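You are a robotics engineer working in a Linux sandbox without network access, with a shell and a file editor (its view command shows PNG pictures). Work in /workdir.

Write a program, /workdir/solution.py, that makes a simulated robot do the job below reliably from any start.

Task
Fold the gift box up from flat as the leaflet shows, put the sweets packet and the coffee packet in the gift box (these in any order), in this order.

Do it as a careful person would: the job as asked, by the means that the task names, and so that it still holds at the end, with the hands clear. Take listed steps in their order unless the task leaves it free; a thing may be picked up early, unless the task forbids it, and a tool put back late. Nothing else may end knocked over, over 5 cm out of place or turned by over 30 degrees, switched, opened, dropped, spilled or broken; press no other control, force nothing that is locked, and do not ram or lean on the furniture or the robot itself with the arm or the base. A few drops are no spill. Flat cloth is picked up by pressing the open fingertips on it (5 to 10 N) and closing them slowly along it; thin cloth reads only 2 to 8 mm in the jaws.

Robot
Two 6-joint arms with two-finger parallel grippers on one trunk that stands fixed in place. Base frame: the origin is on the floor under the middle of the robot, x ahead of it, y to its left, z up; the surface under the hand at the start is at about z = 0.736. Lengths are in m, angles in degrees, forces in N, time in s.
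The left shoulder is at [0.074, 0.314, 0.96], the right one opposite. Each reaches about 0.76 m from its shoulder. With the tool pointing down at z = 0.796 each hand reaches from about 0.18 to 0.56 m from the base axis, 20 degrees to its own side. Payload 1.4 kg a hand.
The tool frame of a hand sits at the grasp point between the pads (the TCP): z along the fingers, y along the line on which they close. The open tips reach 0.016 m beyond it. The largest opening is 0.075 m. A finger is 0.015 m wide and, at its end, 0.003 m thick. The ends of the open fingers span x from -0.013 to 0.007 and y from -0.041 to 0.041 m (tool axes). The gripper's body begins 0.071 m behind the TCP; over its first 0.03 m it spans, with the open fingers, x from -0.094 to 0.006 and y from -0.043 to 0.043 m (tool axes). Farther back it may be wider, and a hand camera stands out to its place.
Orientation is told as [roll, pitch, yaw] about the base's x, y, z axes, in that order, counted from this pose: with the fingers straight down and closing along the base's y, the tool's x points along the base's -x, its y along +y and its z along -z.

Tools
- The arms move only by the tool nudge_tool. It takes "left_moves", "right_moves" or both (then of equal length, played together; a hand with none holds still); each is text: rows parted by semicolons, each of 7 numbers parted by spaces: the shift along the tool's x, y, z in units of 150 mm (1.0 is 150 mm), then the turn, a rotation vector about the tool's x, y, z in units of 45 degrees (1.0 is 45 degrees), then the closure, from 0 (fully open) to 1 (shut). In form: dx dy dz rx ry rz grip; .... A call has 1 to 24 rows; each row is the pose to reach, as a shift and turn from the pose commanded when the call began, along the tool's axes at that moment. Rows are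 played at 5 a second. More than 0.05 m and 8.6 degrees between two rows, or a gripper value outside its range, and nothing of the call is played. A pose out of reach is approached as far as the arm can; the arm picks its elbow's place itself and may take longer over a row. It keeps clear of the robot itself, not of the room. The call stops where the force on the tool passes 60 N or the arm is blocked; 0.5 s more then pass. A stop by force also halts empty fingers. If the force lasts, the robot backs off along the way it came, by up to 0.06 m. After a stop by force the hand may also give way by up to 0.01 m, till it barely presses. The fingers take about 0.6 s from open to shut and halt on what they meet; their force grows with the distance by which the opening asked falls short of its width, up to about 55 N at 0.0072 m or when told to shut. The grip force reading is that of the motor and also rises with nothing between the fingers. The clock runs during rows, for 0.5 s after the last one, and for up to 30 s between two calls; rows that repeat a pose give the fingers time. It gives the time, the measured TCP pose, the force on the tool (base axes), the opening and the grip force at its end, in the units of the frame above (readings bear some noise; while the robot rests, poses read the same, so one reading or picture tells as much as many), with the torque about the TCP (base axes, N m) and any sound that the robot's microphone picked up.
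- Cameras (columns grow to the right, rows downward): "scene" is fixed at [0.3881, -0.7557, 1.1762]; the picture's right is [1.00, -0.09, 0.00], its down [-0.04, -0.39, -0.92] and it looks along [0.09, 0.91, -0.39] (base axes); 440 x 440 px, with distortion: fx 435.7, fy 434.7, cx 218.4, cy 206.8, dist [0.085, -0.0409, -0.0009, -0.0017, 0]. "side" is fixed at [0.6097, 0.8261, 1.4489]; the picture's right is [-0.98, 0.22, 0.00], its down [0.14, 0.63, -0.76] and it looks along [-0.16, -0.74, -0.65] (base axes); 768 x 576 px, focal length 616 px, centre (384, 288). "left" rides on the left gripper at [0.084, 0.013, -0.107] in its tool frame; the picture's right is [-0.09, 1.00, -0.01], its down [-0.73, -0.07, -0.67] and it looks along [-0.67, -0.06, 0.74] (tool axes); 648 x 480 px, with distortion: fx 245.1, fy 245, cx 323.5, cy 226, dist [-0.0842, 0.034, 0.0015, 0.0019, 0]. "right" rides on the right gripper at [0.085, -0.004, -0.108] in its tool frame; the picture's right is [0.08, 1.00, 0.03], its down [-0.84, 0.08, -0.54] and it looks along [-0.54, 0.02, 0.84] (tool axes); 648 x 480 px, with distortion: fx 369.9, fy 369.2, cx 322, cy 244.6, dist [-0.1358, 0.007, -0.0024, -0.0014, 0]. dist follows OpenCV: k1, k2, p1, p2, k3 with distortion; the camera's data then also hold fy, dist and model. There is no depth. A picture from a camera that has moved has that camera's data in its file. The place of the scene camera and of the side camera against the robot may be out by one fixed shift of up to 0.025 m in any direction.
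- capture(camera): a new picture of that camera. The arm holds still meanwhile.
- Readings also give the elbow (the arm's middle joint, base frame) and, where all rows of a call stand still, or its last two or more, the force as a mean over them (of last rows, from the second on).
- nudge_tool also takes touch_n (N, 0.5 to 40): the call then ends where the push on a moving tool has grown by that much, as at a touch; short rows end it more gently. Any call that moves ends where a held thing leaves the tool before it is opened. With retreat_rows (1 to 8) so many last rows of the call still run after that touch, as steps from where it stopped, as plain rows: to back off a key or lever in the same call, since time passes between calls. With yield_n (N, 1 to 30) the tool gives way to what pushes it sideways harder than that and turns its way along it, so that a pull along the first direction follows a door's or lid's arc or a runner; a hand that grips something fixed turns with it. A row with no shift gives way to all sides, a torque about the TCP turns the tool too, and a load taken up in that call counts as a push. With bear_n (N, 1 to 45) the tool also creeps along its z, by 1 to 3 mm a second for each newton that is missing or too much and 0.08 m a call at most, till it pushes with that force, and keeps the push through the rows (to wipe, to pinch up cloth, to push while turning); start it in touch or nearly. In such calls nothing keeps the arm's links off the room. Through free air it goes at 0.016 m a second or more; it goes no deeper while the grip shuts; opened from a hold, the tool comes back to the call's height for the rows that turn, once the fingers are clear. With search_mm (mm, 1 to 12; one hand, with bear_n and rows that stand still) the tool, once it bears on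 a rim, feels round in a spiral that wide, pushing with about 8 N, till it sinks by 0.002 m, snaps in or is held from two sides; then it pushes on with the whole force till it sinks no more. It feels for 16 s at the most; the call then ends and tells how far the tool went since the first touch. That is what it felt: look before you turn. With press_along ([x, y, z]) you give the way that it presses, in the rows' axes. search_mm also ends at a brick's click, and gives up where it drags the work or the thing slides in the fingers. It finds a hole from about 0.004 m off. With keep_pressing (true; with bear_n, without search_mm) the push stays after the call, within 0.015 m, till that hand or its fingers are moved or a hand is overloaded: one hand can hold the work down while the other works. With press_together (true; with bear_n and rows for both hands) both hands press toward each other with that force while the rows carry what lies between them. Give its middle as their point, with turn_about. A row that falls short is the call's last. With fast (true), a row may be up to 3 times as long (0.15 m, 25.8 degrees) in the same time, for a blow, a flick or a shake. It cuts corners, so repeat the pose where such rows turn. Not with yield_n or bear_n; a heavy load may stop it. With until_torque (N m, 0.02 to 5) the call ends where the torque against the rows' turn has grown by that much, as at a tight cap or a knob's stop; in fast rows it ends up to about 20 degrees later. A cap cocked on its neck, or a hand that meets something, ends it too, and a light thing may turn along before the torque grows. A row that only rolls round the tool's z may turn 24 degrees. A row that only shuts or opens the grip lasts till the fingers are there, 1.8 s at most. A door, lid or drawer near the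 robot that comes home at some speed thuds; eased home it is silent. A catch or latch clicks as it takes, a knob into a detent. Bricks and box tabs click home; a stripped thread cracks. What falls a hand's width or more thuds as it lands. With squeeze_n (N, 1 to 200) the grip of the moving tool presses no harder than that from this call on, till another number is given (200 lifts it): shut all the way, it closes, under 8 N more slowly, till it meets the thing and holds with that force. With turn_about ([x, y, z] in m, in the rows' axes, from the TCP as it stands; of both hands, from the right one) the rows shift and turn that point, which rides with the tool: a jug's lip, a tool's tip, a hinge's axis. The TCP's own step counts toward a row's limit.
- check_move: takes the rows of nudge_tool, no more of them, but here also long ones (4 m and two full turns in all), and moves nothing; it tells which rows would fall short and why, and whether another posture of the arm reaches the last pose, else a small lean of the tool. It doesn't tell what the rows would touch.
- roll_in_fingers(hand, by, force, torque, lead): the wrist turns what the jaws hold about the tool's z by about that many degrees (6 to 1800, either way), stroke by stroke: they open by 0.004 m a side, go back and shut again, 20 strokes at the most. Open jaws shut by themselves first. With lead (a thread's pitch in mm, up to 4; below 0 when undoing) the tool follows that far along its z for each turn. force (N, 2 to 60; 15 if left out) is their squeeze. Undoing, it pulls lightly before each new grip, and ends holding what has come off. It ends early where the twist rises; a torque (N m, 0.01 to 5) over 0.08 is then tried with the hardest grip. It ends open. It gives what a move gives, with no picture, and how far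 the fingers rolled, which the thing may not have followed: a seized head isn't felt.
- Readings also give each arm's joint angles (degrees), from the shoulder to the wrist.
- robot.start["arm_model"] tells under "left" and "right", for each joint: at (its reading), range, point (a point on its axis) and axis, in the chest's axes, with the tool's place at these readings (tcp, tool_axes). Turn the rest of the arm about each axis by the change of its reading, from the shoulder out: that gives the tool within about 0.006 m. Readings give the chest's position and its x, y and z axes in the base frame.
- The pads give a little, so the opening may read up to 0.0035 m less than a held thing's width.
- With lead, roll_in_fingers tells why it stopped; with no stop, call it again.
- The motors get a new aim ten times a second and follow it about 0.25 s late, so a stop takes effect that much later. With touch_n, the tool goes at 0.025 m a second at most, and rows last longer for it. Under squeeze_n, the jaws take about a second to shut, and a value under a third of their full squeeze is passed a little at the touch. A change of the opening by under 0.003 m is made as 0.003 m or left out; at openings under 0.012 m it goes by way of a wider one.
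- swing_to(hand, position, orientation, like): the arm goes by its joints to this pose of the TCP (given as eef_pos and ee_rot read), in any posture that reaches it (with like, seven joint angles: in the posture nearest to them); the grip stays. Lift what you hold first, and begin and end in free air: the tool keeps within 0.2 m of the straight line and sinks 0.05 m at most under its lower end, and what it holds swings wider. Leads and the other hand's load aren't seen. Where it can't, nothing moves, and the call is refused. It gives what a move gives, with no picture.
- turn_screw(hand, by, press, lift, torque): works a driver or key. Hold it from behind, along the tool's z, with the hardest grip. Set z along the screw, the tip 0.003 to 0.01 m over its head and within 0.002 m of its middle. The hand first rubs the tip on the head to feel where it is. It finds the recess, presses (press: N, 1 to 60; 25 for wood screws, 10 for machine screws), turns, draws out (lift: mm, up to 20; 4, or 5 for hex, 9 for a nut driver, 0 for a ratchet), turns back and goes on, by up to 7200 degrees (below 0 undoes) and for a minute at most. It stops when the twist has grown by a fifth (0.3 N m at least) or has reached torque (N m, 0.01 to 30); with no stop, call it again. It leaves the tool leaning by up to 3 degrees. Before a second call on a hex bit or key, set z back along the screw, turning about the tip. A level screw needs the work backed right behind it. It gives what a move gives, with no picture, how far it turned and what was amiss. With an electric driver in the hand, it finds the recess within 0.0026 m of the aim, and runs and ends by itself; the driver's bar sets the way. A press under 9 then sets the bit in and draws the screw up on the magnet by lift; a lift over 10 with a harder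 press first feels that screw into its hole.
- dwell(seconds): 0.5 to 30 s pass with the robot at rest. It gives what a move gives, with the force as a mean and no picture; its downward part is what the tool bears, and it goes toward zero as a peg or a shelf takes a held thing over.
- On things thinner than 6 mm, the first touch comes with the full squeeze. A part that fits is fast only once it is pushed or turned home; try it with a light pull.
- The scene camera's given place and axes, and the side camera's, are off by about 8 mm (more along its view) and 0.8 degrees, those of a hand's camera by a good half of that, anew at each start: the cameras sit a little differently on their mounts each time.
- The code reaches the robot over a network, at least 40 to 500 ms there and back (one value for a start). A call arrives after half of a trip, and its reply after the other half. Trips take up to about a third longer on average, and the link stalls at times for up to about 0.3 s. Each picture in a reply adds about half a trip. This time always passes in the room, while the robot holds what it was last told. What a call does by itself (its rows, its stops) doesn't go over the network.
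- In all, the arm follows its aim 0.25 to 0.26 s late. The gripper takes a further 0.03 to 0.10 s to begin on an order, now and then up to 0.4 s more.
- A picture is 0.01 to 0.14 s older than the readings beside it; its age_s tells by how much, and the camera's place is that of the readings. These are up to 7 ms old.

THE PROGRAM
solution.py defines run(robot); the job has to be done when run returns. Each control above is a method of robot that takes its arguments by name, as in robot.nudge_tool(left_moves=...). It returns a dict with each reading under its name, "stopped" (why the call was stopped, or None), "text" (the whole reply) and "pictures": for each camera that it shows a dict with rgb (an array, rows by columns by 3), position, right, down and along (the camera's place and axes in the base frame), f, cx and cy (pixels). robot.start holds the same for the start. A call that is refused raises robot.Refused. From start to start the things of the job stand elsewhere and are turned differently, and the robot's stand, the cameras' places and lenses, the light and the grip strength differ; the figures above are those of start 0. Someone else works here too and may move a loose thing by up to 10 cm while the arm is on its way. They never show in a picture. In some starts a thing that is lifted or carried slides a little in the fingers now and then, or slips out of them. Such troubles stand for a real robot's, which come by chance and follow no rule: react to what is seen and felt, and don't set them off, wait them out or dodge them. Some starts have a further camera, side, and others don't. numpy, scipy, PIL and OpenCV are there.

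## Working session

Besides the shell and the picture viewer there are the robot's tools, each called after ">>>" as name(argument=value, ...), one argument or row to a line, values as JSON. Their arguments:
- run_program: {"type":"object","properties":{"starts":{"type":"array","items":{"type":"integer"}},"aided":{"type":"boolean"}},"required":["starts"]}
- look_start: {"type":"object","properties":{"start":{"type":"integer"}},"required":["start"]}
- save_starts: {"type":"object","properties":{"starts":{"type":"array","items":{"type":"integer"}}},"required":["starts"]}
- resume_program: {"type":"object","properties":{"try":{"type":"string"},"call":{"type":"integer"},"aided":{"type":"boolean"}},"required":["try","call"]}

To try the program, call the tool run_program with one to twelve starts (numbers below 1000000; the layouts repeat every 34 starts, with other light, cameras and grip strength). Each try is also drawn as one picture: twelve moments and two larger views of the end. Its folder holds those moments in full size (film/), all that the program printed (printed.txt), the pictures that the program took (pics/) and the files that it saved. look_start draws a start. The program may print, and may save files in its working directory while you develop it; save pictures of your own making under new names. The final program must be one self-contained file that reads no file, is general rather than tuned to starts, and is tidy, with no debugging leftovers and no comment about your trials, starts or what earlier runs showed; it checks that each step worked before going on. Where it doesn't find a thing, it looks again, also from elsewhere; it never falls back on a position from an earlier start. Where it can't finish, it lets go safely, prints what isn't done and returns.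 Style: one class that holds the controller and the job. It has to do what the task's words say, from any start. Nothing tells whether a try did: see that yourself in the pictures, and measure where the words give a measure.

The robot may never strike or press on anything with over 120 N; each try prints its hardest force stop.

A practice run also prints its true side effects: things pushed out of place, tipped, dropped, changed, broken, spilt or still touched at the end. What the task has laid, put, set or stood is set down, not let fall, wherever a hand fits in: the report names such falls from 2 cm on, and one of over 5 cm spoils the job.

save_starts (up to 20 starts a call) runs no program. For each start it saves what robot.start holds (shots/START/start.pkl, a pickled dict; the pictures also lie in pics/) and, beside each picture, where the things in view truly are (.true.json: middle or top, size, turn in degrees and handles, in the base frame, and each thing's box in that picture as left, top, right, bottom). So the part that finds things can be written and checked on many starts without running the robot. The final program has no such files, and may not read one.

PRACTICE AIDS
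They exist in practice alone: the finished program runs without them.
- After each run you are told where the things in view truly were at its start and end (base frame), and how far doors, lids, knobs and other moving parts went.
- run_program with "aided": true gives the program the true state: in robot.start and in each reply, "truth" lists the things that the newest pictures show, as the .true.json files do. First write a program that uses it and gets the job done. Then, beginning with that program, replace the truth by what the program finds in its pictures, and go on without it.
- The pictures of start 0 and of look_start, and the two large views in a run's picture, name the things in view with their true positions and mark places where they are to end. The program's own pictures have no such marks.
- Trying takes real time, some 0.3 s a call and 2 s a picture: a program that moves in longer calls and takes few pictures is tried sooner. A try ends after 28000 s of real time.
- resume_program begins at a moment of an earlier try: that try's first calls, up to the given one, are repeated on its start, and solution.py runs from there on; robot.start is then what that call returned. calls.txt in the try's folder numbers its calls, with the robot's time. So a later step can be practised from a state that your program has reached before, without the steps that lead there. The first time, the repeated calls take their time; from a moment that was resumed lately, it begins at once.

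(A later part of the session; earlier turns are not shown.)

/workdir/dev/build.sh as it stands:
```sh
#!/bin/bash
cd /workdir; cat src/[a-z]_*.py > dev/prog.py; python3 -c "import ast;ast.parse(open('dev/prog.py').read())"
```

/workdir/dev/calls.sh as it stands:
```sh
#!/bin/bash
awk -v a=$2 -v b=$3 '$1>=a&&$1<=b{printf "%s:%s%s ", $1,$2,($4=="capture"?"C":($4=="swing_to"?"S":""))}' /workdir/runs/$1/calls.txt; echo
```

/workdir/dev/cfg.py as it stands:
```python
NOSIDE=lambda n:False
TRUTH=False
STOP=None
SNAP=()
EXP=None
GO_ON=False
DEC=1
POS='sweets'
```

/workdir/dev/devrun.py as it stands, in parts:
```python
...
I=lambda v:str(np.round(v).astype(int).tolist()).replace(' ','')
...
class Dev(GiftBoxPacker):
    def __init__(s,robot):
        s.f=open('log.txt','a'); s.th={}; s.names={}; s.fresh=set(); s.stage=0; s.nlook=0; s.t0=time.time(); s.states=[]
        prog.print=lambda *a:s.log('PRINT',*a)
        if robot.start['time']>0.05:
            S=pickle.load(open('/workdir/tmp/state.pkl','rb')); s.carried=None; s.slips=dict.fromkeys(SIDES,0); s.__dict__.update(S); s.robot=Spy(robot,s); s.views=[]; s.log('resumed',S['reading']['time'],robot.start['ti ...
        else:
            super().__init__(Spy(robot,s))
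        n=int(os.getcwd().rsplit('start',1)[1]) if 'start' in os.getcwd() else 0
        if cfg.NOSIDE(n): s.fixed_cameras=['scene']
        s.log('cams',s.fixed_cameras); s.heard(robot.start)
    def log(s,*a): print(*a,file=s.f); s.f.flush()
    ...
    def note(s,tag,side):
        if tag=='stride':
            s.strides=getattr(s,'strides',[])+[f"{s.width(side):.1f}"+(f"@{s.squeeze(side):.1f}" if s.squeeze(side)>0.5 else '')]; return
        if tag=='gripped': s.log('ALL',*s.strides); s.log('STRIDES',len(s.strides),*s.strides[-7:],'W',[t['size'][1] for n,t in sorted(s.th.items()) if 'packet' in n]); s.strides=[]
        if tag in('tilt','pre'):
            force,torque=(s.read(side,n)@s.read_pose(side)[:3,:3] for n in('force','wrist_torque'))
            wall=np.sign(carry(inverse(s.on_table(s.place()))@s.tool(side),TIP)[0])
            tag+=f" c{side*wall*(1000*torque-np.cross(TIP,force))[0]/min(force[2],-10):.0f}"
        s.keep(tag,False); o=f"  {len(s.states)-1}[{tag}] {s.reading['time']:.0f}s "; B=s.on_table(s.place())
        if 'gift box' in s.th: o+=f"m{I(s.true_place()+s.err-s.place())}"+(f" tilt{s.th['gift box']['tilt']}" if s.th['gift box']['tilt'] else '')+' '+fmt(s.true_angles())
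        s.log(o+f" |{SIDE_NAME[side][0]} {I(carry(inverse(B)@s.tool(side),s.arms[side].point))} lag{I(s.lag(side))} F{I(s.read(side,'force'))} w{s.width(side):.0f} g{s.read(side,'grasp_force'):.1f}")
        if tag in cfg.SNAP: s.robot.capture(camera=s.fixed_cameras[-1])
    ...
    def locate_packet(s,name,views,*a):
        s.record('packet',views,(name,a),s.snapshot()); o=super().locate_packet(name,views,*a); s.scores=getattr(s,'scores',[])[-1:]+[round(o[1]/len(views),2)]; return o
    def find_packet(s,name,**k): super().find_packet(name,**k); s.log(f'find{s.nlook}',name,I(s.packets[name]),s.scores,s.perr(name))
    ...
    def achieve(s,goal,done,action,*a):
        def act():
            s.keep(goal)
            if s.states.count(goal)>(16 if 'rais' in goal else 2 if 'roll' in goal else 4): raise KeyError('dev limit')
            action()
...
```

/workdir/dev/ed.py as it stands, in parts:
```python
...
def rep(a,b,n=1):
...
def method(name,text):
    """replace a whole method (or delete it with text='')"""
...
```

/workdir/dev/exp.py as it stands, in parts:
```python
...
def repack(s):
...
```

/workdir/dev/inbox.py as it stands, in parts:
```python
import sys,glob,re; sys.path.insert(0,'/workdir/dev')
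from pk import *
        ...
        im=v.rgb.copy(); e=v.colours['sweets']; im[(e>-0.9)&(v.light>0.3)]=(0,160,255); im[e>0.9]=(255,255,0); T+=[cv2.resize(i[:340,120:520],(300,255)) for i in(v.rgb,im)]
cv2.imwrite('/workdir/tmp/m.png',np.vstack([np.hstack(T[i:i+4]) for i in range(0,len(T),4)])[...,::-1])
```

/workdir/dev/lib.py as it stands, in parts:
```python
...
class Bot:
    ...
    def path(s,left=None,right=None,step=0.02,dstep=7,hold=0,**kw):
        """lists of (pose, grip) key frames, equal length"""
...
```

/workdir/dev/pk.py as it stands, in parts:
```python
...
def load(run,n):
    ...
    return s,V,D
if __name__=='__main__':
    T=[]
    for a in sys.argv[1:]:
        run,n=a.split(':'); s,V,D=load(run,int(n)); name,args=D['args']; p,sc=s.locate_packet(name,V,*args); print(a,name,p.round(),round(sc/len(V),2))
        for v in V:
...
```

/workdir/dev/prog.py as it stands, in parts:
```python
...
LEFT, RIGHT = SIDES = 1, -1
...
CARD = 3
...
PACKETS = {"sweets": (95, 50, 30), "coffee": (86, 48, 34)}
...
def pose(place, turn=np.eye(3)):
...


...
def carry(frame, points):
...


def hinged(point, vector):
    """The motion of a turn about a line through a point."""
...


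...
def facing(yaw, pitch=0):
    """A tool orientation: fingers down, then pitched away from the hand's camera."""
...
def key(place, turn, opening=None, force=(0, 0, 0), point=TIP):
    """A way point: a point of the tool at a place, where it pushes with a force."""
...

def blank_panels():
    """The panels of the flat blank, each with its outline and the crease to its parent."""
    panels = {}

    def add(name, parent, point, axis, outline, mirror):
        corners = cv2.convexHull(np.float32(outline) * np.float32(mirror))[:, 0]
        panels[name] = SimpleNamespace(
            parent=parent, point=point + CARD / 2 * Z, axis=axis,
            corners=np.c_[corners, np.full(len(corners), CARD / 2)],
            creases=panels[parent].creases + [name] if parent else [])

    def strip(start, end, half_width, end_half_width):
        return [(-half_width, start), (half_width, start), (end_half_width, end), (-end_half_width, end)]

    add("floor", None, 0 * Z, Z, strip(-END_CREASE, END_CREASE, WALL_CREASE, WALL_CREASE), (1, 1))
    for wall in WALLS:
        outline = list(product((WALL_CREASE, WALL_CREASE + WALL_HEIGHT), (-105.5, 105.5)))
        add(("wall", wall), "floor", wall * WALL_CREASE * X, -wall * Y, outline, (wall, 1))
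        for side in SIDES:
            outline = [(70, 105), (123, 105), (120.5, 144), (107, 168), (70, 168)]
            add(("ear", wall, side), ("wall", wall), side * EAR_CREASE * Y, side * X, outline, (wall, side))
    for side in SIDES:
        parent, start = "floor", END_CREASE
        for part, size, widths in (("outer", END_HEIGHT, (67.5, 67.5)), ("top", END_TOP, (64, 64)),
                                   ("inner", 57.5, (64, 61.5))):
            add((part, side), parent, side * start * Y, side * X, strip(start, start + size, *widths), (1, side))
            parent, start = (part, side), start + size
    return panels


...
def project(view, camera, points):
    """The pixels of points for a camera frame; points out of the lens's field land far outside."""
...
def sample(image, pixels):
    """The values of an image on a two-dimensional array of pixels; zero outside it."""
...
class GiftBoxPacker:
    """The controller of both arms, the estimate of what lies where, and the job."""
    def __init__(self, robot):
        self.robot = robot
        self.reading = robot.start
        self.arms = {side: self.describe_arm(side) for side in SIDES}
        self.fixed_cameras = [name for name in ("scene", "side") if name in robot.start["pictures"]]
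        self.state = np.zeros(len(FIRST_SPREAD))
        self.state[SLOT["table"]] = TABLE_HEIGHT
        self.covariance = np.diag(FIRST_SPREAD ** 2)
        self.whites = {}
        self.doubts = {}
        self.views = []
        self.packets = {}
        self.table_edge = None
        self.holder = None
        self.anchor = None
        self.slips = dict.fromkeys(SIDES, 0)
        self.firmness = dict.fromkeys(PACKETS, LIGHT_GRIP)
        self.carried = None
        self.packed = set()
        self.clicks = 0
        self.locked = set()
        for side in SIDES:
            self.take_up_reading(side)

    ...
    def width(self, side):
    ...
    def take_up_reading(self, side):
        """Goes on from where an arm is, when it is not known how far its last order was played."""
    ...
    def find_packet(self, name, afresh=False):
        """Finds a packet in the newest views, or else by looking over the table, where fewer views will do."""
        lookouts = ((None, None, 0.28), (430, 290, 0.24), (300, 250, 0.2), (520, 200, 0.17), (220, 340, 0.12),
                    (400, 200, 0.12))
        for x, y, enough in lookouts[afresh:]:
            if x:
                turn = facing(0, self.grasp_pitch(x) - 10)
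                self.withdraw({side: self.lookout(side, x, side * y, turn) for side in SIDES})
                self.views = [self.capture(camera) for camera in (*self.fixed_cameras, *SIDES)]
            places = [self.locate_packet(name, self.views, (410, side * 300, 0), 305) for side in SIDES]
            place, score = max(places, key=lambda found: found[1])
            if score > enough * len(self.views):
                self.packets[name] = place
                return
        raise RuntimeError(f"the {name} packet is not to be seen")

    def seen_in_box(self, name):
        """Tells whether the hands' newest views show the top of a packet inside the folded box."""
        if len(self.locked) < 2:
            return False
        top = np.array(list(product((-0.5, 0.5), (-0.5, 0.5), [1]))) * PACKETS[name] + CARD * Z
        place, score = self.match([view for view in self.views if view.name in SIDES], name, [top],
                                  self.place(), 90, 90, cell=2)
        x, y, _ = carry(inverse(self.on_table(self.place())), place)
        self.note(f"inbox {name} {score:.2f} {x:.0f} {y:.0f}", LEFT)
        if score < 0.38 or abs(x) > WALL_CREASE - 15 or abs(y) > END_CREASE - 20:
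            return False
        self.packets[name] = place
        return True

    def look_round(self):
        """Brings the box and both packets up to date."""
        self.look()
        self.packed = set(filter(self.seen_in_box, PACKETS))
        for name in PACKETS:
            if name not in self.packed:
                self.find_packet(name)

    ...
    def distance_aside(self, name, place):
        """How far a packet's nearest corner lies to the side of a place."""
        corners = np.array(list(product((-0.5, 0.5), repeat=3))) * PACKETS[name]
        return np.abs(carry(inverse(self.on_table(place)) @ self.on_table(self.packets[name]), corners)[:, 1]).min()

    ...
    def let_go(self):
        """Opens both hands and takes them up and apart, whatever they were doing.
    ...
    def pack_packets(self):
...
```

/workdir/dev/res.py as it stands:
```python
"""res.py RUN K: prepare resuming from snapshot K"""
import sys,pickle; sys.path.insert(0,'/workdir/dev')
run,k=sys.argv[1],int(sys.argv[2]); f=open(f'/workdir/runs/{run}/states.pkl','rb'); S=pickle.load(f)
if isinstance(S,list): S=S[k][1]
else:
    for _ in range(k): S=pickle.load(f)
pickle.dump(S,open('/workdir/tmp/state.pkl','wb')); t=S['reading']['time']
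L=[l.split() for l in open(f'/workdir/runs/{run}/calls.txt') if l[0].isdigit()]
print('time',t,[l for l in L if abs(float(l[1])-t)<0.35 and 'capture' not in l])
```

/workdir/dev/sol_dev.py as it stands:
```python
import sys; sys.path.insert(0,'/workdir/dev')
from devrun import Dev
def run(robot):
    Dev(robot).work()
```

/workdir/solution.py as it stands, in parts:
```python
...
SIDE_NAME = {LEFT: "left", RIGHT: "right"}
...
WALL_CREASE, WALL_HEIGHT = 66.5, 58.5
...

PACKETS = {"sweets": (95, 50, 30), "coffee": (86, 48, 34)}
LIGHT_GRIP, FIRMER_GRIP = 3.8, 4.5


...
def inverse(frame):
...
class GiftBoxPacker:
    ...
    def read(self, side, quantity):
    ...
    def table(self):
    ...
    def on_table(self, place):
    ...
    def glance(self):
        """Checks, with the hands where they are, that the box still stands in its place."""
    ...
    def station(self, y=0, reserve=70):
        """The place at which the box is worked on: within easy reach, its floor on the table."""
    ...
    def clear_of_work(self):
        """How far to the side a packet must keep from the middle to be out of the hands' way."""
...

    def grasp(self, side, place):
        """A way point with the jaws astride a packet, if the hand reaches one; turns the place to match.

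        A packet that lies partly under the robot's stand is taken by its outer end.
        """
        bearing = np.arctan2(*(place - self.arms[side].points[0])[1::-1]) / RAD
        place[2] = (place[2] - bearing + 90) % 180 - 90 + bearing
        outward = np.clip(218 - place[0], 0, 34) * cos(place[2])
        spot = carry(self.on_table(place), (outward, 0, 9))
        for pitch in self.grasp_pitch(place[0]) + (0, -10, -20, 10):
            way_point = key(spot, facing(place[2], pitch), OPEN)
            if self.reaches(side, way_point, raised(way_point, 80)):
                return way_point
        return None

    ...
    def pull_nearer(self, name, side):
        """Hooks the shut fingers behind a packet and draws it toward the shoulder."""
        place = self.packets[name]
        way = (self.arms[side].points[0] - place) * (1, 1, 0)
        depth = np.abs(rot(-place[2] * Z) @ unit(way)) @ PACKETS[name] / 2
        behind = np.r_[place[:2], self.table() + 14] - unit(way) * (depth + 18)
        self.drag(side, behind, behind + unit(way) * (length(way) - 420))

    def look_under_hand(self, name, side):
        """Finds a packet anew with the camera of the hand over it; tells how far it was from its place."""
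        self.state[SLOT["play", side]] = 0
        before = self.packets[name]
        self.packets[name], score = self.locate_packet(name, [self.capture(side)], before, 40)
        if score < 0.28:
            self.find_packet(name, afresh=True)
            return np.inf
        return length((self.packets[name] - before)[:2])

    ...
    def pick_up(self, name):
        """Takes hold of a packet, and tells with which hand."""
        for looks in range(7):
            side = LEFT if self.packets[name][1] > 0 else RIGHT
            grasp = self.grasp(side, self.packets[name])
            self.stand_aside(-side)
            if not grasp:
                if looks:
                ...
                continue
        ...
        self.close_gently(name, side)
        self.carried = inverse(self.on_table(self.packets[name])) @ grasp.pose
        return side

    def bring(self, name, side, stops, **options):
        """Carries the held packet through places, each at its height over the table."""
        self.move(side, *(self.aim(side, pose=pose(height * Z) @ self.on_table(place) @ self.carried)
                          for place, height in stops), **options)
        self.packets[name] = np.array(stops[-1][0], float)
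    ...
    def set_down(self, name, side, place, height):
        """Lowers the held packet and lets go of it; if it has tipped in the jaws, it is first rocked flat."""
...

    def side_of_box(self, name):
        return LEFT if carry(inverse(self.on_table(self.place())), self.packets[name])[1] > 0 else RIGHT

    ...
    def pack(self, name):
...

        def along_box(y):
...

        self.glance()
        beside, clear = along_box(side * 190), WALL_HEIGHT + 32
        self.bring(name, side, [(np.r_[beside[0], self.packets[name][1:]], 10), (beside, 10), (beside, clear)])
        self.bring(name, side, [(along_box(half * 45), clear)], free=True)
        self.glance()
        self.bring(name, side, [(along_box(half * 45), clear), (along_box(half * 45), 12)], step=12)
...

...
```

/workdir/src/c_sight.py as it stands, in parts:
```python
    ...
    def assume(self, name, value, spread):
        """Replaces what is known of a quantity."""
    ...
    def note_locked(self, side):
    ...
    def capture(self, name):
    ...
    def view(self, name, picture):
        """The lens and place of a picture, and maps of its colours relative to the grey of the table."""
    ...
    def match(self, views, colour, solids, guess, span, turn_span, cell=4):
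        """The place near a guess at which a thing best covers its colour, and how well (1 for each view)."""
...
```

>>> save_starts(
  starts=[170,171,172,173,174,175,176,177,178,179,180,181,182,183,184,185,186,187,188,189],
)

```text
shots/170: start.pkl, pics/000_scene.true.json, pics/000_right.true.json, pics/000_left.true.json, pics/000_side.true.json
shots/171: start.pkl, pics/000_scene.true.json, pics/000_right.true.json, pics/000_left.true.json, pics/000_side.true.json
shots/172: start.pkl, pics/000_scene.true.json, pics/000_right.true.json, pics/000_left.true.json, pics/000_side.true.json
shots/173: start.pkl, pics/000_scene.true.json, pics/000_right.true.json, pics/000_left.true.json, pics/000_side.true.json
shots/174: start.pkl, pics/000_scene.true.json, pics/000_right.true.json, pics/000_left.true.json, pics/000_side.true.json
shots/175: start.pkl, pics/000_scene.true.json, pics/000_right.true.json, pics/000_left.true.json, pics/000_side.true.json
shots/176: start.pkl, pics/000_scene.true.json, pics/000_right.true.json, pics/000_left.true.json, pics/000_side.true.json
shots/177: start.pkl, pics/000_scene.true.json, pics/000_right.true.json, pics/000_left.true.json, pics/000_side.true.json
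shots/178: start.pkl, pics/000_scene.true.json, pics/000_right.true.json, pics/000_left.true.json, pics/000_side.true.json
shots/179: start.pkl, pics/000_scene.true.json, pics/000_right.true.json, pics/000_left.true.json, pics/000_side.true.json
shots/180: start.pkl, pics/000_scene.true.json, pics/000_right.true.json, pics/000_left.true.json, pics/000_side.true.json
shots/181: start.pkl, pics/000_scene.true.json, pics/000_right.true.json, pics/000_left.true.json, pics/000_side.true.json
shots/182: start.pkl, pics/000_scene.true.json, pics/000_right.true.json, pics/000_left.true.json, pics/000_side.true.json
shots/183: start.pkl, pics/000_scene.true.json, pics/000_right.true.json, pics/000_left.true.json, pics/000_side.true.json
shots/184: start.pkl, pics/000_scene.true.json, pics/000_right.true.json, pics/000_left.true.json, pics/000_side.true.json
shots/185: start.pkl, pics/000_scene.true.json, pics/000_right.true.json, pics/000_left.true.json, pics/000_side.true.json
shots/186: start.pkl, pics/000_scene.true.json, pics/000_right.true.json, pics/000_left.true.json, pics/000_side.true.json
shots/187: start.pkl, pics/000_scene.true.json, pics/000_right.true.json, pics/000_left.true.json, pics/000_side.true.json
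shots/188: start.pkl, pics/000_scene.true.json, pics/000_right.true.json, pics/000_left.true.json, pics/000_side.true.json
shots/189: start.pkl, pics/000_scene.true.json, pics/000_right.true.json, pics/000_left.true.json, pics/000_side.true.json
```

```bash
cd /workdir && cat > dev/gl.py <<'E'
"""glance pictures of unaided runs"""
import sys,glob,json,pickle,os; sys.path.insert(0,'/workdir/dev')
from prog import *
def glances(run):
    P=sorted((int(f.split('/')[-1].split('_')[0]),f.split('_')[-1][:-4]) for f in glob.glob(f'{run}/pics/*.png')); G=[]
    for n,c in P:
        if G and n<=G[-1][-1][0]+1: G[-1].append((n,c))
        else: G.append([(n,c)])
    for i in range(len(G)-2):
        if len(G[i])==1 and G[i+1][0][0]-G[i][0][0]>15 and len(G[i+1])>=3 and G[i+2][0][0]-G[i+1][-1][0]<=5 and G[i][0][0]>330 and len(G[i+2])>=3:
            h=G[i][0][1]; yield h,[f'{run}/pics/{n:03d}_{c}' for g in G[i:i+3] for n,c in g if c==h]
def pic(f): return {**{k:np.array(v) if isinstance(v,list) else v for k,v in json.load(open(f+'.json')).items()},'rgb':cv2.imread(f+'.png')[...,::-1].copy()}
if __name__=='__main__':
    T=[]
    for run in sorted(glob.glob('/workdir/runs/14[01]_*')):
        for h,F in glances(run):
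            im=cv2.resize(cv2.imread(F[2]+'.png')[20:400,134:514],(150,150),interpolation=cv2.INTER_AREA); cv2.putText(im,run[-3:],(2,14),0,0.5,(0,255,255),2); T.append((h,im))
    T=[t[1] for t in sorted(T,key=lambda t:t[0])]; n=10; print(len(T))
    T+=[T[0]*0]*(-len(T)%n); cv2.imwrite('/workdir/tmp/m.png',np.vstack([np.hstack(T[i:i+n]) for i in range(0,len(T),n)]))
E
python3 dev/gl.py
```

```text
48
```

View /workdir/tmp/m.png

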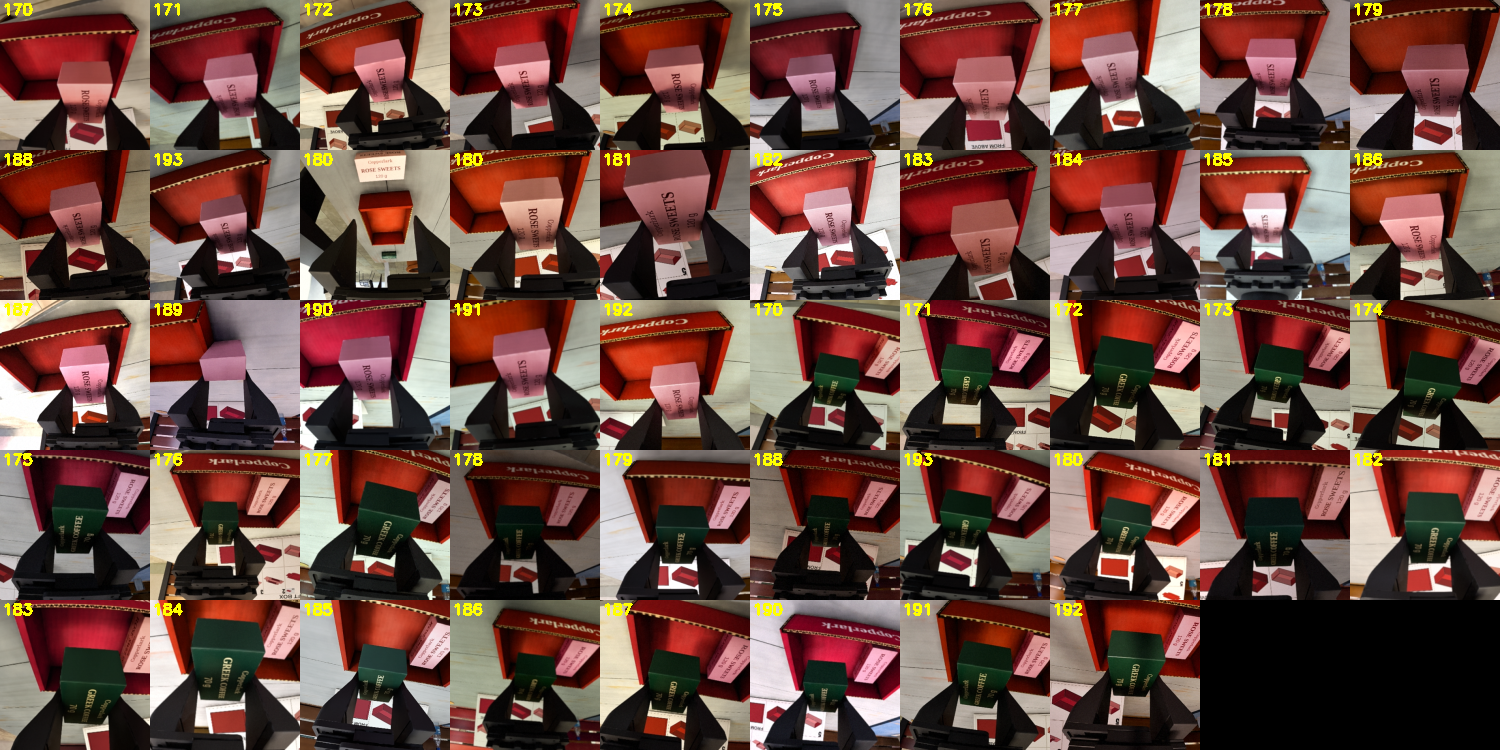

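```bash
cd /workdir && cat > tmp/hang.py <<'E'
import sys,time; sys.path.insert(0,'/workdir/dev')
from gl import *
PINCH=20*Z
def slipped(slide,drop,tilt): return hinged(PINCH,tilt*Y)@pose((slide,0,-drop))
def solid(name): return np.array(list(product((-0.5,0.5),(-0.5,0.5),(0,1))))*PACKETS[name]
def fit(view,camera,name):
    evidence=view.colours[name][::4,::4]
    def cover(slip):
        pixels=project(view,camera,carry(slipped(*slip),solid(name)))
        return np.sum(evidence*cv2.fillConvexPoly(np.zeros_like(evidence),cv2.convexHull(np.int32(pixels*4)),1,shift=4))
    best=np.array(max(product(range(-40,41,10),(0,10),range(-90,91,10)),key=cover),float)
    for step in (4,2,1): best=max(best+step*np.array(list(product((0,-1,1),repeat=3))),key=cover)
    area=cv2.contourArea(cv2.convexHull(np.int32(project(view,camera,solid(name)))))/16
    return best,cover(best)/area,cover((0,0,0))/area
T=[]
for run in sorted(glob.glob('/workdir/runs/14[01]_*')):
    n=int(run[-3:])
    if n>189: continue
    s=GiftBoxPacker(SimpleNamespace(start=pickle.load(open(f'/workdir/shots/{n}/start.pkl','rb')))); s.table_edge=200; o=f'{n}'
    for h,F in glances(run):
        side=LEFT if h=='left' else RIGHT; name='sweets' if h=='left' else 'coffee'; s.view(side,pic(F[0]))
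        camera=key(9*Z,facing(0,20)).pose@s.arms[side].camera; o+=' | '+name[0]
        for f in F[1:]:
            p=pic(f); v=s.view(side,p); t=time.time(); b,c,c0=fit(v,camera,name); t=time.time()-t; o+=f' {b[0]:3.0f},{b[1]:3.0f},{b[2]:3.0f} {c:.2f}/{c0:.2f}'
        if n in(181,189,178,188,185,170):
            im=p['rgb']; im[v.colours[name]>0.5]//=2; im[v.colours[name]>0.5]+=np.uint8([0,60,120])
            cv2.polylines(im,[cv2.convexHull(np.int32(project(v,camera,carry(slipped(*b),solid(name)))))],True,(255,255,0),2); T.append(cv2.resize(im[20:400,134:514],(220,220)))
    print(o)
print(t); cv2.imwrite('/workdir/tmp/m.png',np.vstack([np.hstack(T[i::2]) for i in(0,1)])[...,::-1])
E
python3 tmp/hang.py
```

```text
170 | s   8,  8,-11 0.52/0.46  32, 10, 58 0.37/0.25 | c   1, 10, 23 0.59/0.53   1,  4, 10 0.72/0.64
171 | s  13,  8, -2 0.56/0.53   7,  6, -6 0.64/0.58 | c  -5,  5,  3 0.86/0.69  -2,  8,  9 0.80/0.64
172 | s   0,  6, -3 0.99/0.92   0,  7, -7 0.99/0.92 | c   2,  8, 13 0.72/0.66   2,  2,  1 0.82/0.80
173 | s  -2,  6,  4 0.60/0.50  -2,  6,  4 0.64/0.51 | c   3,  4,  4 0.73/0.68   4,  4,  4 0.75/0.69
174 | s -13, -1,  4 0.97/0.73 -15, -3,  6 0.93/0.67 | c -12,  0, 13 0.76/0.58 -11, -4,  7 0.83/0.69
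175 | s  -6,  0,  4 0.89/0.80  -9, -1,  8 0.93/0.81 | c  -3,  5,-11 0.91/0.88  -5, -1, -3 0.95/0.88
176 | s  -1, -5,  1 1.08/0.97  -1, -7,  3 1.02/0.88 | c  34, 13, 16 0.48/0.12  26,  4, 56 0.48/0.19
177 | s  -5, 12, -5 0.83/0.59  -4, 14, -6 0.89/0.65 | c -12, -5,  3 1.03/0.87 -12, -6,  4 1.00/0.85
178 | s   1,  7,  0 0.82/0.72   7, 15, 17 0.74/0.68 | c  -5,  1,  4 0.86/0.77  -8, -2,  8 0.82/0.75
179 | s  -7, -2,  3 1.03/0.93  -7, -2,  3 1.06/0.96 | c  -6,  4, 13 0.87/0.71  -7, -1,  5 0.94/0.79
188 | s  -6, 11,  4 0.88/0.58  -6,  9,  1 0.93/0.72 | c  17, 16, 63 0.73/0.64   5,  8,  1 0.74/0.67
180 | s  -8,  7,  3 1.13/0.83  47, -7, 37 -0.30/-0.96 | s  -8,  5,  2 1.07/0.84  -8,  5,  0 1.08/0.86 | c  -6,  3,  8 0.88/0.73  -5, -3, -3 0.97/0.89
181 | s -13,  4, -7 1.21/0.92 -14,  0,-11 1.19/0.93 | c  -2,  3,  0 0.81/0.74  -3,  1,  3 0.83/0.78
182 | s   2, 14,  2 0.92/0.67   3, 14,  2 0.92/0.69 | c  -6,  4,  5 0.86/0.72  -6,  2,  2 0.94/0.81
183 | s   0,  0, -6 0.95/0.92   0,  0, -6 0.83/0.81 | c   2,  2,  8 0.75/0.72   3,  2,  7 0.78/0.75
184 | s   4,  4,  3 0.81/0.78   9,  7,  1 0.74/0.69 | c  -7, 13, 12 0.92/0.60 -10,  5, -1 1.03/0.72
185 | s   0,  7,  1 0.94/0.81   1,  7,  4 0.79/0.68 | c  11, 10, 21 0.66/0.54   7,  2,  5 0.73/0.64
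186 | s -15, -7,  7 1.09/0.92 -13, -7,  5 1.22/1.01 | c   5,  5, 12 0.67/0.61  12, 12, 58 0.63/0.57
187 | s  -5, -2,  5 0.93/0.88  -6, -3,  3 1.00/0.93 | c  14, 14, 14 0.66/0.52   3, 13, 60 0.67/0.58
189 | s   4,  4,  2 0.94/0.92  37, 11, 63 0.58/0.24
0.040120840072631836Traceback (most recent call last):
  File "/workdir/tmp/hang.py", line 29, in <module>
    print(t); cv2.imwrite('/workdir/tmp/m.png',np.vstack([np.hstack(T[i::2]) for i in(0,1)])[...,::-1])
                                               ~~~~~~~~~^^^^^^^^^^^^^^^^^^^^^^^^^^^^^^^^^^^^
    return _nx.concatenate(arrs, 0, dtype=dtype, casting=casting)
           ~~~~~~~~~~~~~~~^^^^^^^^^^^^^^^^^^^^^^^^^^^^^^^^^^^^^^^
ValueError: all the input array dimensions except for the concatenation axis must match exactly, but along dimension 1, the array at index 0 has size 1320 and the array at index 1 has size 1100
```

```bash
cd /workdir && cat > tmp/e.py <<'E'
import sys; sys.path.insert(0,'/workdir/dev')
from ed import *
rep('''        self.packets = {}
''','''        self.packets = {}
        self.upright = dict.fromkeys(PACKETS, False)
''')
rep('''def blank_panels():''','''def packet_points(name, upright=False, count=2):
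    """A lattice of points from corner to corner of a packet that lies flat, or stands on its end."""
    lattice = np.array(list(product(*np.linspace((-0.5, -0.5, 0), (0.5, 0.5, 1), count).T)))
    return lattice * (PACKETS[name][::-1] if upright else PACKETS[name])


def blank_panels():''')
method('locate_packet','''
    def locate_packet(self, name, views, guess, span, upright=False):
        """Where the views show a packet best, and how well."""
        solids = [packet_points(name, upright)]
        rough = self.match(views, name, solids, np.array(guess, float), span, 90)[0]
        closer = self.match(views, name, solids, rough, 24, 90, cell=2)[0]
        return self.match(views, name, solids, closer, 6, 9, cell=1)
''')
rep('''            if score > enough * len(self.views):
                self.packets[name] = place
                return
''','''            on_end, end_score = self.locate_packet(name, self.views, place, 90, True)
            upright = end_score > max(score + 0.2 * len(self.views), 0.4 * len(self.views))
            if upright or score > enough * len(self.views):
                self.packets[name], self.upright[name] = on_end if upright else place, upright
                return
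''')
rep('''        corners = np.array(list(product((-0.5, 0.5), repeat=3))) * PACKETS[name]
''','''        corners = packet_points(name, self.upright[name])
''')
rep('''        top = np.array(list(product((-0.5, 0.5), (-0.5, 0.5), [1]))) * PACKETS[name] + CARD * Z
''','''        top = packet_points(name)[1::2] + CARD * Z
''')
rep('''    def look_round(self):''','''    def cover_in_jaws(self, name, side):
        """How well a hand's camera shows the held packet's colour where it was gripped."""
        view = self.capture(side)
        pixels = project(view, self.carried @ self.arms[side].camera, [packet_points(name, count=9)])
        return sample(view.colours[name], pixels).mean()

    def look_round(self):''')
E
python3 tmp/e.py; dev/build.sh; cat > tmp/cov.py <<'E'
import sys,time; sys.path.insert(0,'/workdir/dev')
from gl import *
O=[]
for run in sorted(glob.glob('/workdir/runs/14[01]_*')):
    n=int(run[-3:])
    if n>189: continue
    s=GiftBoxPacker(SimpleNamespace(start=pickle.load(open(f'/workdir/shots/{n}/start.pkl','rb')))); s.table_edge=200; s.carried=key(9*Z,facing(0,20)).pose
    for h,F in glances(run):
        side=LEFT if h=='left' else RIGHT; name='sweets' if h=='left' else 'coffee'; s.view(side,pic(F[0])); c=[]
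        for f in F[1:]:
            s.capture=lambda side:s.view(side,pic(f)); c.append(s.cover_in_jaws(name,side))
        O.append((round(float(c[0]-c[1]),2),round(float(c[0]),2),n,name[0]))
O.sort(); print(O[-7:],O[:3],sorted(o[1] for o in O)[:8])
E
python3 tmp/cov.py; cat > tmp/up.py <<'E'
import sys,glob,re,pickle,time; sys.path.insert(0,'/workdir/dev')
from pk import *
O=[]; seen=set()
for d in sorted(glob.glob('/workdir/runs/*/look009.pkl'))[::-1]:
    run=d.split('/')[-2]
    for l in open(f'/workdir/runs/{run}/log.txt'):
        m=re.match(r'find(\d+) (\w+) ',l)
        if m and (k:=(run[4:],m[2],int(m[1])>25)) not in seen:
            seen.add(k)
            for n in (int(m[1])-1,int(m[1])):
                try: s,V,D=load(run,n); p,a=s.locate_packet(m[2],V,*D['args'][1])
                except Exception as e: continue
                t=time.time(); q,b=s.locate_packet(m[2],V,p,90,True); t=time.time()-t; O.append((round((b-a)/len(V),2),round(b/len(V),2),f'{run}:{n}',m[2][0]))
O.sort(); print(len(O),t,O[-5:],[o for o in O if o[1]>0.25][-8:])
E
python3 tmp/up.py
```

```text
[(0.09, 0.43, 173, 's'), (0.1, 0.61, 171, 'c'), (0.1, 0.8, 185, 's'), (0.13, 0.93, 183, 's'), (0.17, 0.71, 171, 's'), (0.68, 0.9, 189, 's'), (1.72, 0.82, 180, 's')] [(-0.19, 0.48, 184, 'c'), (-0.19, 0.62, 180, 'c'), (-0.16, 0.52, 187, 'c')] [0.43, 0.44, 0.45, 0.48, 0.48, 0.5, 0.52, 0.52]
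280 0.8964710235595703 [(0.19, 0.04, '090_start13:8', 'c'), (0.21, 0.3, '132_start159:7', 's'), (0.27, 0.22, '056_start62:49', 's'), (0.27, 0.33, '065_start16:43', 's'), (0.38, 0.33, '057_start62:7', 's')] [(0.04, 0.29, '123_start97:7', 's'), (0.06, 0.38, '089_start12:8', 'c'), (0.09, 0.41, '063_start12:44', 'c'), (0.15, 0.26, '117_start99:28', 's'), (0.15, 0.27, '123_start99:7', 's'), (0.21, 0.3, '132_start159:7', 's'), (0.27, 0.33, '065_start16:43', 's'), (0.38, 0.33, '057_start62:7', 's')]
```

```bash
cd /workdir && cat > tmp/e.py <<'E'
import sys; sys.path.insert(0,'/workdir/dev')
from ed import *
rep('''            upright = end_score > max(score + 0.2 * len(self.views), 0.4 * len(self.views))
''','''            upright = end_score / len(self.views) > max(score / len(self.views) + 0.2, 0.42)
''')
rep('''    def grasp(self, side, place):
        """A way point with the jaws astride a packet, if the hand reaches one; turns the place to match.
''','''    def grasp(self, name, side):
        """A way point with the jaws astride a packet, if the hand reaches one; turns its place to match.
''')
rep('''        bearing = np.arctan2(*(place''','''        place = self.packets[name]
        bearing = np.arctan2(*(place''')
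rep('(outward, 0, 9))','(outward, 0, 9 + self.upright[name] * UPRIGHT_GRIP))')
rep('self.grasp(side, self.packets[name])','self.grasp(name, side)',3)
rep('''PACKETS = {"sweets": (95, 50, 30), "coffee": (86, 48, 34)}
LIGHT_GRIP, FIRMER_GRIP = 3.8, 4.5
''','''# The packets: their sizes, how hard they are held, and how much higher up when they stand on end.
PACKETS = {"sweets": (95, 50, 30), "coffee": (86, 48, 34)}
LIGHT_GRIP, FIRMER_GRIP = 3.8, 4.5
UPRIGHT_GRIP = 55
''')
rep('[self.capture(side)], before, 40)','[self.capture(side)], before, 40, self.upright[name])')
rep('''        self.carried = inverse(self.on_table(self.packets[name])) @ grasp.pose
        return side
''','''        self.carried = inverse(self.on_table(self.packets[name])) @ grasp.pose
        if self.upright[name]:
            self.carried[2, 3] -= UPRIGHT_GRIP
            self.lay_flat(name, side, UPRIGHT_GRIP + 12)
            raise RuntimeError(f"the {name} packet had to be laid flat first")
        return side
''')
rep('''    def side_of_box(self, name):''','''    def lay_flat(self, name, side, height):
        """Draws a packet that hangs by one end slantwise down, so that it trails on the table until it lies flat."""
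        spot = self.station(side * (self.clear_of_work() + 53))
        self.bring(name, side, [(self.packets[name], height), (spot - 40 * X, height)])
        self.bring(name, side, [(spot + 100 * X, 0)], step=6)
        self.set_down(name, side, spot + 100 * X, 0)

    def side_of_box(self, name):''')
rep('''        self.glance()
        beside, clear = along_box(side * 190), WALL_HEIGHT + 32
''','''        self.glance()
        beside, clear, gripped = along_box(side * 190), WALL_HEIGHT + 32, self.cover_in_jaws(name, side)
''')
rep('''        self.bring(name, side, [(along_box(half * 45), clear)], free=True)
''','''        self.note(f"cover {gripped:.2f} {self.cover_in_jaws(name, side):.2f}", side)
        if self.cover_in_jaws(name, side) < gripped - 0.33:
            self.lay_flat(name, side, clear - 10)
            raise RuntimeError(f"the {name} packet has tipped in the jaws")
        self.bring(name, side, [(along_box(half * 45), clear)], free=True)
''')
E
python3 tmp/e.py; dev/build.sh; cp dev/sol_dev.py solution.py
python3 - <<'E'
f='/workdir/dev/devrun.py'; s=open(f).read()
s=s.replace("s.carried=None; s.slips=","s.carried=None; s.upright=dict.fromkeys(PACKETS,False); s.slips=")
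s=s.replace("        s.log(o+f\" |{SIDE_NAME[side][0]}","        if s.carried is not None or tag=='gripped': o=o.split(' m[')[0]+' '+' '.join(f\"{n[0]}{I(np.array(t['centre'])*1e3-s.table()*Z)}t{t['tilt']}\" for n,t in s.th.items() if 'packet' in n)\n        s.log(o+f\" |{SIDE_NAME[side][0]}")
s=s.replace("getattr(s,'scores',[])[-1:]","getattr(s,'scores',[])[-2:]")
open(f,'w').write(s)
E
sed -i "s/^STOP=.*/STOP='prepare'/" dev/cfg.py; dev/calls.sh 141_start189 545 604; cat dev/lg.sh
```

```text
545:942.4 546:943.8 547:945.4 548:946.8 549:948.1 550:949.5 551:950.9 552:952.3 553:953.7 554:955.1 555:956.4 556:957.8 557:959.2 558:960.6 559:962.0 560:963.4 561:965.0 562:966.3 563:967.7 564:969.1 565:969.4C 566:969.8C 567:970.3C 568:970.7C 569:975.0 570:977.0 571:977.3C 572:977.7C 573:978.2C 574:978.6C 575:982.9 576:984.5 577:989.1 578:990.5 579:992.1 580:993.5 581:997.5 582:997.8C 583:998.2C 584:998.7C 585:999.1C 586:1005.1 587:1005.3C 588:1005.8C 589:1006.2C 590:1006.7C 591:1009.7 592:1010.0C 593:1010.4C 594:1010.8C 595:1011.3C 596:1014.5 597:1014.8C 598:1015.2C 599:1015.7C 600:1016.1C 601:1020.3 602:1020.5C 603:1021.0C 604:1021.4C 
#!/bin/bash
# lg.sh [side to drop]: last run's log, short
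cd /workdir; d=$(ls -d runs/[0-9]* | tail -1); grep -v '^ALL\|^STRIDES\|^cams\|^resumed' $d/log.txt | sed -E "s/ ${1:-R}\[[^]]*\]//g; s/!! stopped in (row [0-9]+).*left the tool.*/LT \1/" | cut -c1-170
```

>>> run_program(
  starts=[189],
  aided=true,
)

```text
start 189: the program ran to its end; ended at 29 s after 27 calls; force stops 0; side effects: none; picture: runs/143_start189/film.png
truly, at the start (base frame, m): gift box middle [0.496, -0.136, 0.738], turned 57.0 degrees; sweets packet middle [0.616, 0.179, 0.751], turned -137.0 degrees; gift box inside top [0.493, -0.133, 0.74], turned 57.0 degrees; coffee packet middle [0.678, -0.342, 0.753], turned 69.0 degrees; gift box left inner wall middle [0.385, -0.304, 0.738], turned to 0.0 degrees (shut 90.0, open 0.0); gift box left wall top middle [0.403, -0.278, 0.738], turned to 0.0 degrees (shut 90.0, open 0.0); gift box left outer wall middle [0.421, -0.25, 0.738], turned to 0.0 degrees (shut 90.0, open 0.0); gift box left front ear middle [0.501, -0.3, 0.738], turned to 0.0 degrees (shut 90.0, open 0.0); gift box left back ear middle [0.344, -0.196, 0.738], turned to 0.0 degrees (shut 90.0, open 0.0)
truly, at the end (base frame, m): gift box middle [0.496, -0.136, 0.738], turned 57.0 degrees; sweets packet middle [0.616, 0.179, 0.751], turned -137.0 degrees; gift box inside top [0.493, -0.133, 0.74], turned 57.0 degrees; coffee packet middle [0.678, -0.342, 0.753], turned 69.0 degrees; gift box left front ear middle [0.501, -0.3, 0.738], turned to 0.0 degrees (shut 90.0, open 0.0); gift box right back ear middle [0.492, 0.029, 0.738], turned to 0.0 degrees (shut 90.0, open 0.0); gift box left wall top middle [0.403, -0.278, 0.738], turned to 0.0 degrees (shut 90.0, open 0.0); gift box left inner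 wall middle [0.385, -0.304, 0.738], turned to 0.0 degrees (shut 90.0, open 0.0); gift box left outer wall middle [0.421, -0.25, 0.738], turned to 0.0 degrees (shut 90.0, open 0.0); gift box right wall top middle [0.59, 0.006, 0.738], turned to 0.0 degrees (shut 90.0, open 0.0); gift box right outer wall middle [0.572, -0.021, 0.738], turned to 0.0 degrees (shut 90.0, open 0.0); gift box right inner wall middle [0.607, 0.033, 0.738], turned to 0.0 degrees (shut 90.0, open 0.0); gift box back wall middle [0.417, -0.083, 0.738], turned to 0.0 degrees (shut 90.0, open 0.0); gift box front wall middle [0.576, -0.188, 0.738], turned to 0.0 degrees (shut 90.0, open 0.0); gift box left back ear middle [0.344, -0.196, 0.738], turned to 0.0 degrees (shut 90.0, open 0.0); gift box right front ear middle [0.649, -0.075, 0.738], turned to 0.0 degrees (shut 90.0, open 0.0)
truly, parts that move: gift box left inner wall turns from 90 (shut) to 0 (open) degrees: 0 at the start, 0 to 0 on the way, 0 at the end; gift box left wall top turns from 90 (shut) to 0 (open) degrees: 0 at the start, 0 to 0 on the way, 0 at the end; gift box left outer wall turns from 90 (shut) to 0 (open) degrees: 0 at the start, 0 to 0 on the way, 0 at the end; gift box left front ear turns from 90 (shut) to 0 (open) degrees: 0 at the start, 0 to 0 on the way, 0 at the end; gift box left back ear turns from 90 (shut) to 0 (open) degrees: 0 at the start, 0 to 0 on the way, 0 at the end; gift box right back ear turns from 90 (shut) to 0 (open) degrees: 0 at the start, 0 to 0 on the way, 0 at the end; gift box back wall turns from 90 (shut) to 0 (open) degrees: 0 at the start, 0 to 0 on the way, 0 at the end; gift box right outer wall turns from 90 (shut) to 0 (open) degrees: 0 at the start, 0 to 0 on the way, 0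 at the end
```

```bash
cd /workdir && dev/lg.sh '[LRW]' | tail -7; k=$(grep -o '^== [0-9]* end' runs/143_start189/log.txt | awk '{print $2}'); python3 dev/res.py 143_start189 $k; python3 - <<'E'
import pickle
f=open('/workdir/runs/143_start189/states.pkl','rb'); n=0
while True:
    try: S=pickle.load(f); n+=1
    except EOFError: break
pickle.dump(S,open('/workdir/tmp/state.pkl','wb')); print(n)
E
cat >> dev/exp.py <<'E'
def folded(s):
    s.reading=s.robot.start
    for h in SIDES: s.note_locked(h); s.take_up_reading(h)
    s.assume('box',(392,0,0),(50,50,20)); s.err=np.zeros(3)
def repack2(s):
    folded(s); repack(s)
def tipped(s):
    folded(s); s.arms[LEFT].opening=s.width(LEFT); s.carried=key(9*Z,facing(0,20)).pose; s.packets['sweets']=np.array([392.,190,0])
    s.note(f"cover {s.cover_in_jaws('sweets',LEFT):.2f}",LEFT); s.robot.capture(camera='side')
    try: s.lay_flat('sweets',LEFT,80)
    except RuntimeError as e: s.log(e)
    s.let_go(); s.look_round(); s.pack_packets()
E
sed -i "s/^STOP=.*/STOP=None/; s/^EXP=.*/EXP='repack2'/; s/^SNAP=.*/SNAP=('brought','set down')/" dev/cfg.py
```

```text
look5 28s q0.92 [494,-134,-33] err[-2,2,0] z-1
find8 sweets [613,182,42] [0.62, 0.05, 0.15] err[-3,3,-1]
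find11 coffee [678,-343,74] [0.04, 0.5, 0.23] err[0,-1,5]
edge 321 offsets [-0.4  0.1  0.2  1.7  1.   3.6] [ 0.2 -0.2  0.3  0.3  0.6  0.7] [0,-1,-7] [5,3,-2]
== 0 end
DONE
time 28 real 36 cpu 9
time 27.6 [['23', '27.6', 's', 'nudge_tool']]
1
```

>>> resume_program(
  try="141_start189",
  call=585,
  aided=true,
)

```text
start 189: the program ran to its end; ended at 1308 s after 206 calls; force stops 0; side effects: none; picture: runs/144_start189/film.png
truly, at the start (base frame, m): gift box middle [0.496, -0.136, 0.738], turned 57.0 degrees; sweets packet middle [0.616, 0.179, 0.751], turned -137.0 degrees; gift box inside top [0.493, -0.133, 0.74], turned 57.0 degrees; coffee packet middle [0.678, -0.342, 0.753], turned 69.0 degrees; gift box left inner wall middle [0.385, -0.304, 0.738], turned to 0.0 degrees (shut 90.0, open 0.0); gift box left wall top middle [0.403, -0.278, 0.738], turned to 0.0 degrees (shut 90.0, open 0.0); gift box left outer wall middle [0.421, -0.25, 0.738], turned to 0.0 degrees (shut 90.0, open 0.0); gift box left front ear middle [0.501, -0.3, 0.738], turned to 0.0 degrees (shut 90.0, open 0.0); gift box left back ear middle [0.344, -0.196, 0.738], turned to 0.0 degrees (shut 90.0, open 0.0)
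truly, at the end (base frame, m): gift box middle [0.394, 0.007, 0.738], turned 91.0 degrees; sweets packet middle [0.475, 0.368, 0.751], turned 0.0 degrees; gift box inside top [0.39, 0.007, 0.74], turned 91.0 degrees; coffee packet middle [0.453, -0.365, 0.753], turned 0.0 degrees; gift box right wall top middle [0.393, 0.112, 0.796], turned to 89.7 degrees (shut 90.0, open 0.0); gift box left wall top middle [0.395, -0.098, 0.796], turned to 88.8 degrees (shut 90.0, open 0.0); gift box right outer wall middle [0.393, 0.115, 0.767], turned to 89.5 degrees (shut 90.0, open 0.0); gift box left outer wall middle [0.395, -0.102, 0.767], turned to 89.5 degrees (shut 90.0, open 0.0); gift box right inner wall middle [0.393, 0.108, 0.768], turned to 89.6 degrees (shut 90.0, open 0.0); gift box left inner wall middle [0.395, -0.095, 0.768], turned to 90.5 degrees (shut 90.0, open 0.0); gift box right front ear middle [0.43, 0.112, 0.766], turned to 89.6 degrees (shut 90.0, open 0.0); gift box left back ear middle [0.358, -0.099, 0.766], turned to 89.6 degrees (shut 90.0, open 0.0); gift box right back ear middle [0.356, 0.111, 0.766], turned to 89.6 degrees (shut 90.0, open 0.0); gift box left front ear middle [0.432, -0.098, 0.766], turned to 89.6 degrees (shut 90.0, open 0.0); gift box back wall middle [0.327, 0.006, 0.767], turned to 89.5 degrees (shut 90.0, open 0.0); gift box front wall middle [0.461, 0.008, 0.767], turned to 89.4 degrees (shut 90.0, open 0.0)
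truly, parts that move: gift box left inner wall turns from 90 (shut) to 0 (open) degrees: 0 at the start, 0 to 108.9 on the way, 90.5 at the end; gift box left wall top turns from 90 (shut) to 0 (open) degrees: 0 at the start, 0 to 98.2 on the way, 88.8 at the end; gift box left outer wall turns from 90 (shut) to 0 (open) degrees: 0 at the start, 0 to 89.9 on the way, 89.5 at the end; gift box left front ear turns from 90 (shut) to 0 (open) degrees: 0 at the start, 0 to 161.2 on the way, 89.6 at the end; gift box left back ear turns from 90 (shut) to 0 (open) degrees: 0 at the start, -25.4 to 149.3 on the way, 89.6 at the end; gift box right back ear turns from 90 (shut) to 0 (open) degrees: 0 at the start, -25.4 to 143.2 on the way, 89.6 at the end; gift box back wall turns from 90 (shut) to 0 (open) degrees: 0 at the start, 0 to 147.7 on the way, 89.5 at the end; gift box right outer wall turns from 90 (shut) to 0 (open) degrees: 0 at the start, 0 to 90.5 on the way, 89.5 at the end
```

```bash
cd /workdir && dev/lg.sh '[LRW]' | grep -v inbox | cut -c1-125 | head -70
```

```text
look12 1003s q0.32 [398,-126,1] err[-2,79,1] z-1 TRUE
look13 1009s q0.74 [398,-215,0] err[-2,-10,0] z-1 TRUE
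find16 sweets [398,-31,121] [0.03, 0.41, 0.79] err[-3,1,-88] tilt90
find31 coffee [450,-365,-3] [0.04, 0.2, 0.12] err[-3,0,-3]
== 2 packing the packets
  3[pinched] 1048s m[0,-1,0] tilt1 |l [-67,57,35] lag[-1,3,-1] F[7,-12,1] w2 g56.9
look32 1058s q0.81 [390,1,-1] err[-4,-4,0] z0 TRUE
look33 1065s q0.83 [383,3,-1] err[-3,-2,0] z0 TRUE
look34 1069s q0.84 [383,4,-1] err[-3,-1,0] z1 TRUE
find37 sweets [399,125,86] [0.36, 0.02, 0.61] err[-3,-5,40] tilt90
find40 coffee [453,-364,3] [0.03, 0.38, 0.2] err[0,1,3]
== 6 packing the packets
  7[pinched] 1082s m[0,1,-1] tilt1 |l [-67,60,32] lag[0,0,2] F[4,-3,0] w2 g56.8
look41 1088s q0.82 [390,80,0] err[-4,-2,0] z1 TRUE
look42 1095s q0.87 [392,3,1] err[-4,-3,0] z1 TRUE
look43 1102s q0.85 [391,6,1] err[-3,-1,0] z1 TRUE
look44 1106s q0.85 [391,6,1] err[-3,-1,0] z1 TRUE
find47 sweets [405,207,-75] [0.46, 0.02, 0.76] err[-4,0,15] tilt90
find50 coffee [454,-365,0] [0.04, 0.39, 0.19] err[1,0,0]
== 10 packing the packets
under51 sweets [405,210,-109] 0.8 err[-4,3,-19] tilt90
  11[lowered] 1130s m[0,0,0] |l [21,206,74] lag[-4,-2,0] F[0,0,3] w75 g0.0
  12[gripped] 1163s s[411,206,49]t90 c[453,-365,15]t0 |l [19,204,65] lag[-2,0,-1] F[1,1,3] w58 g4.4
  13[brought] 1166s s[349,366,54]t89 c[453,-365,15]t0 |l [-40,362,71] lag[4,0,5] F[7,1,-4] w58 g4.1
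  14[brought] 1174s s[376,369,49]t90 c[453,-365,15]t0 |l [101,364,14] lag[4,-3,-5] F[-8,0,3] w57 g0.1
PRINT Setback with packing the packets: the sweets packet has slipped out
look52 1184s q0.92 [391,6,1] err[-3,-1,0] z1 TRUE
find55 sweets [370,364,-161] [0.27, 0.03, 0.55] err[-6,-5,3] tilt90
find58 coffee [455,-366,0] [0.04, 0.39, 0.21] err[2,-1,0]
== 17 packing the packets
under59 sweets [371,371,17] 0.79 err[-5,2,1] tilt90
  18[lowered] 1204s m[0,0,0] |l [-11,364,75] lag[-4,1,-1] F[1,-1,4] w75 g0.0
  19[gripped] 1282s s[376,369,49]t90 c[453,-365,15]t0 |l [-13,367,65] lag[-3,-2,-1] F[1,-1,3] w52 g4.7
  20[brought] 1284s s[351,363,55]t90 c[453,-365,15]t0 |l [-37,360,73] lag[1,2,3] F[7,0,-5] w52 g4.3
  21[brought] 1291s s[471,368,25]t13 c[453,-365,15]t0 |l [101,363,9] lag[4,-2,0] F[-9,0,1] w52 g4.2
  22[brought] 1293s s[474,368,23]t11 c[453,-365,15]t0 |l [104,361,6] lag[0,-1,-1] F[-7,1,1] w52 g4.7
  23[set down] 1293s s[474,368,23]t11 c[453,-365,15]t0 |l [104,361,6] lag[0,-1,-1] F[-7,1,1] w52 g4.7
PRINT Setback with packing the packets: the sweets packet had to be laid flat first
look60 1307s q0.93 [391,6,1] err[-3,-1,0] z1 TRUE
find63 sweets [470,366,3] [0.39, 0.03, 0.09] err[-5,-2,3]
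find66 coffee [455,-365,3] [0.04, 0.38, 0.2] err[2,0,3]
== 26 packing the packets
GAVE UP 'dev limit'
time 1307 real 323 cpu 34
```

```bash
cd /workdir && sed -i "s/^EXP=.*/EXP='tipped'/" dev/cfg.py && sed -i "s/(16 if 'rais' in goal else/(16 if 'rais' in goal or 'packing' in goal else/" dev/devrun.py
```

```text
(no output)
```

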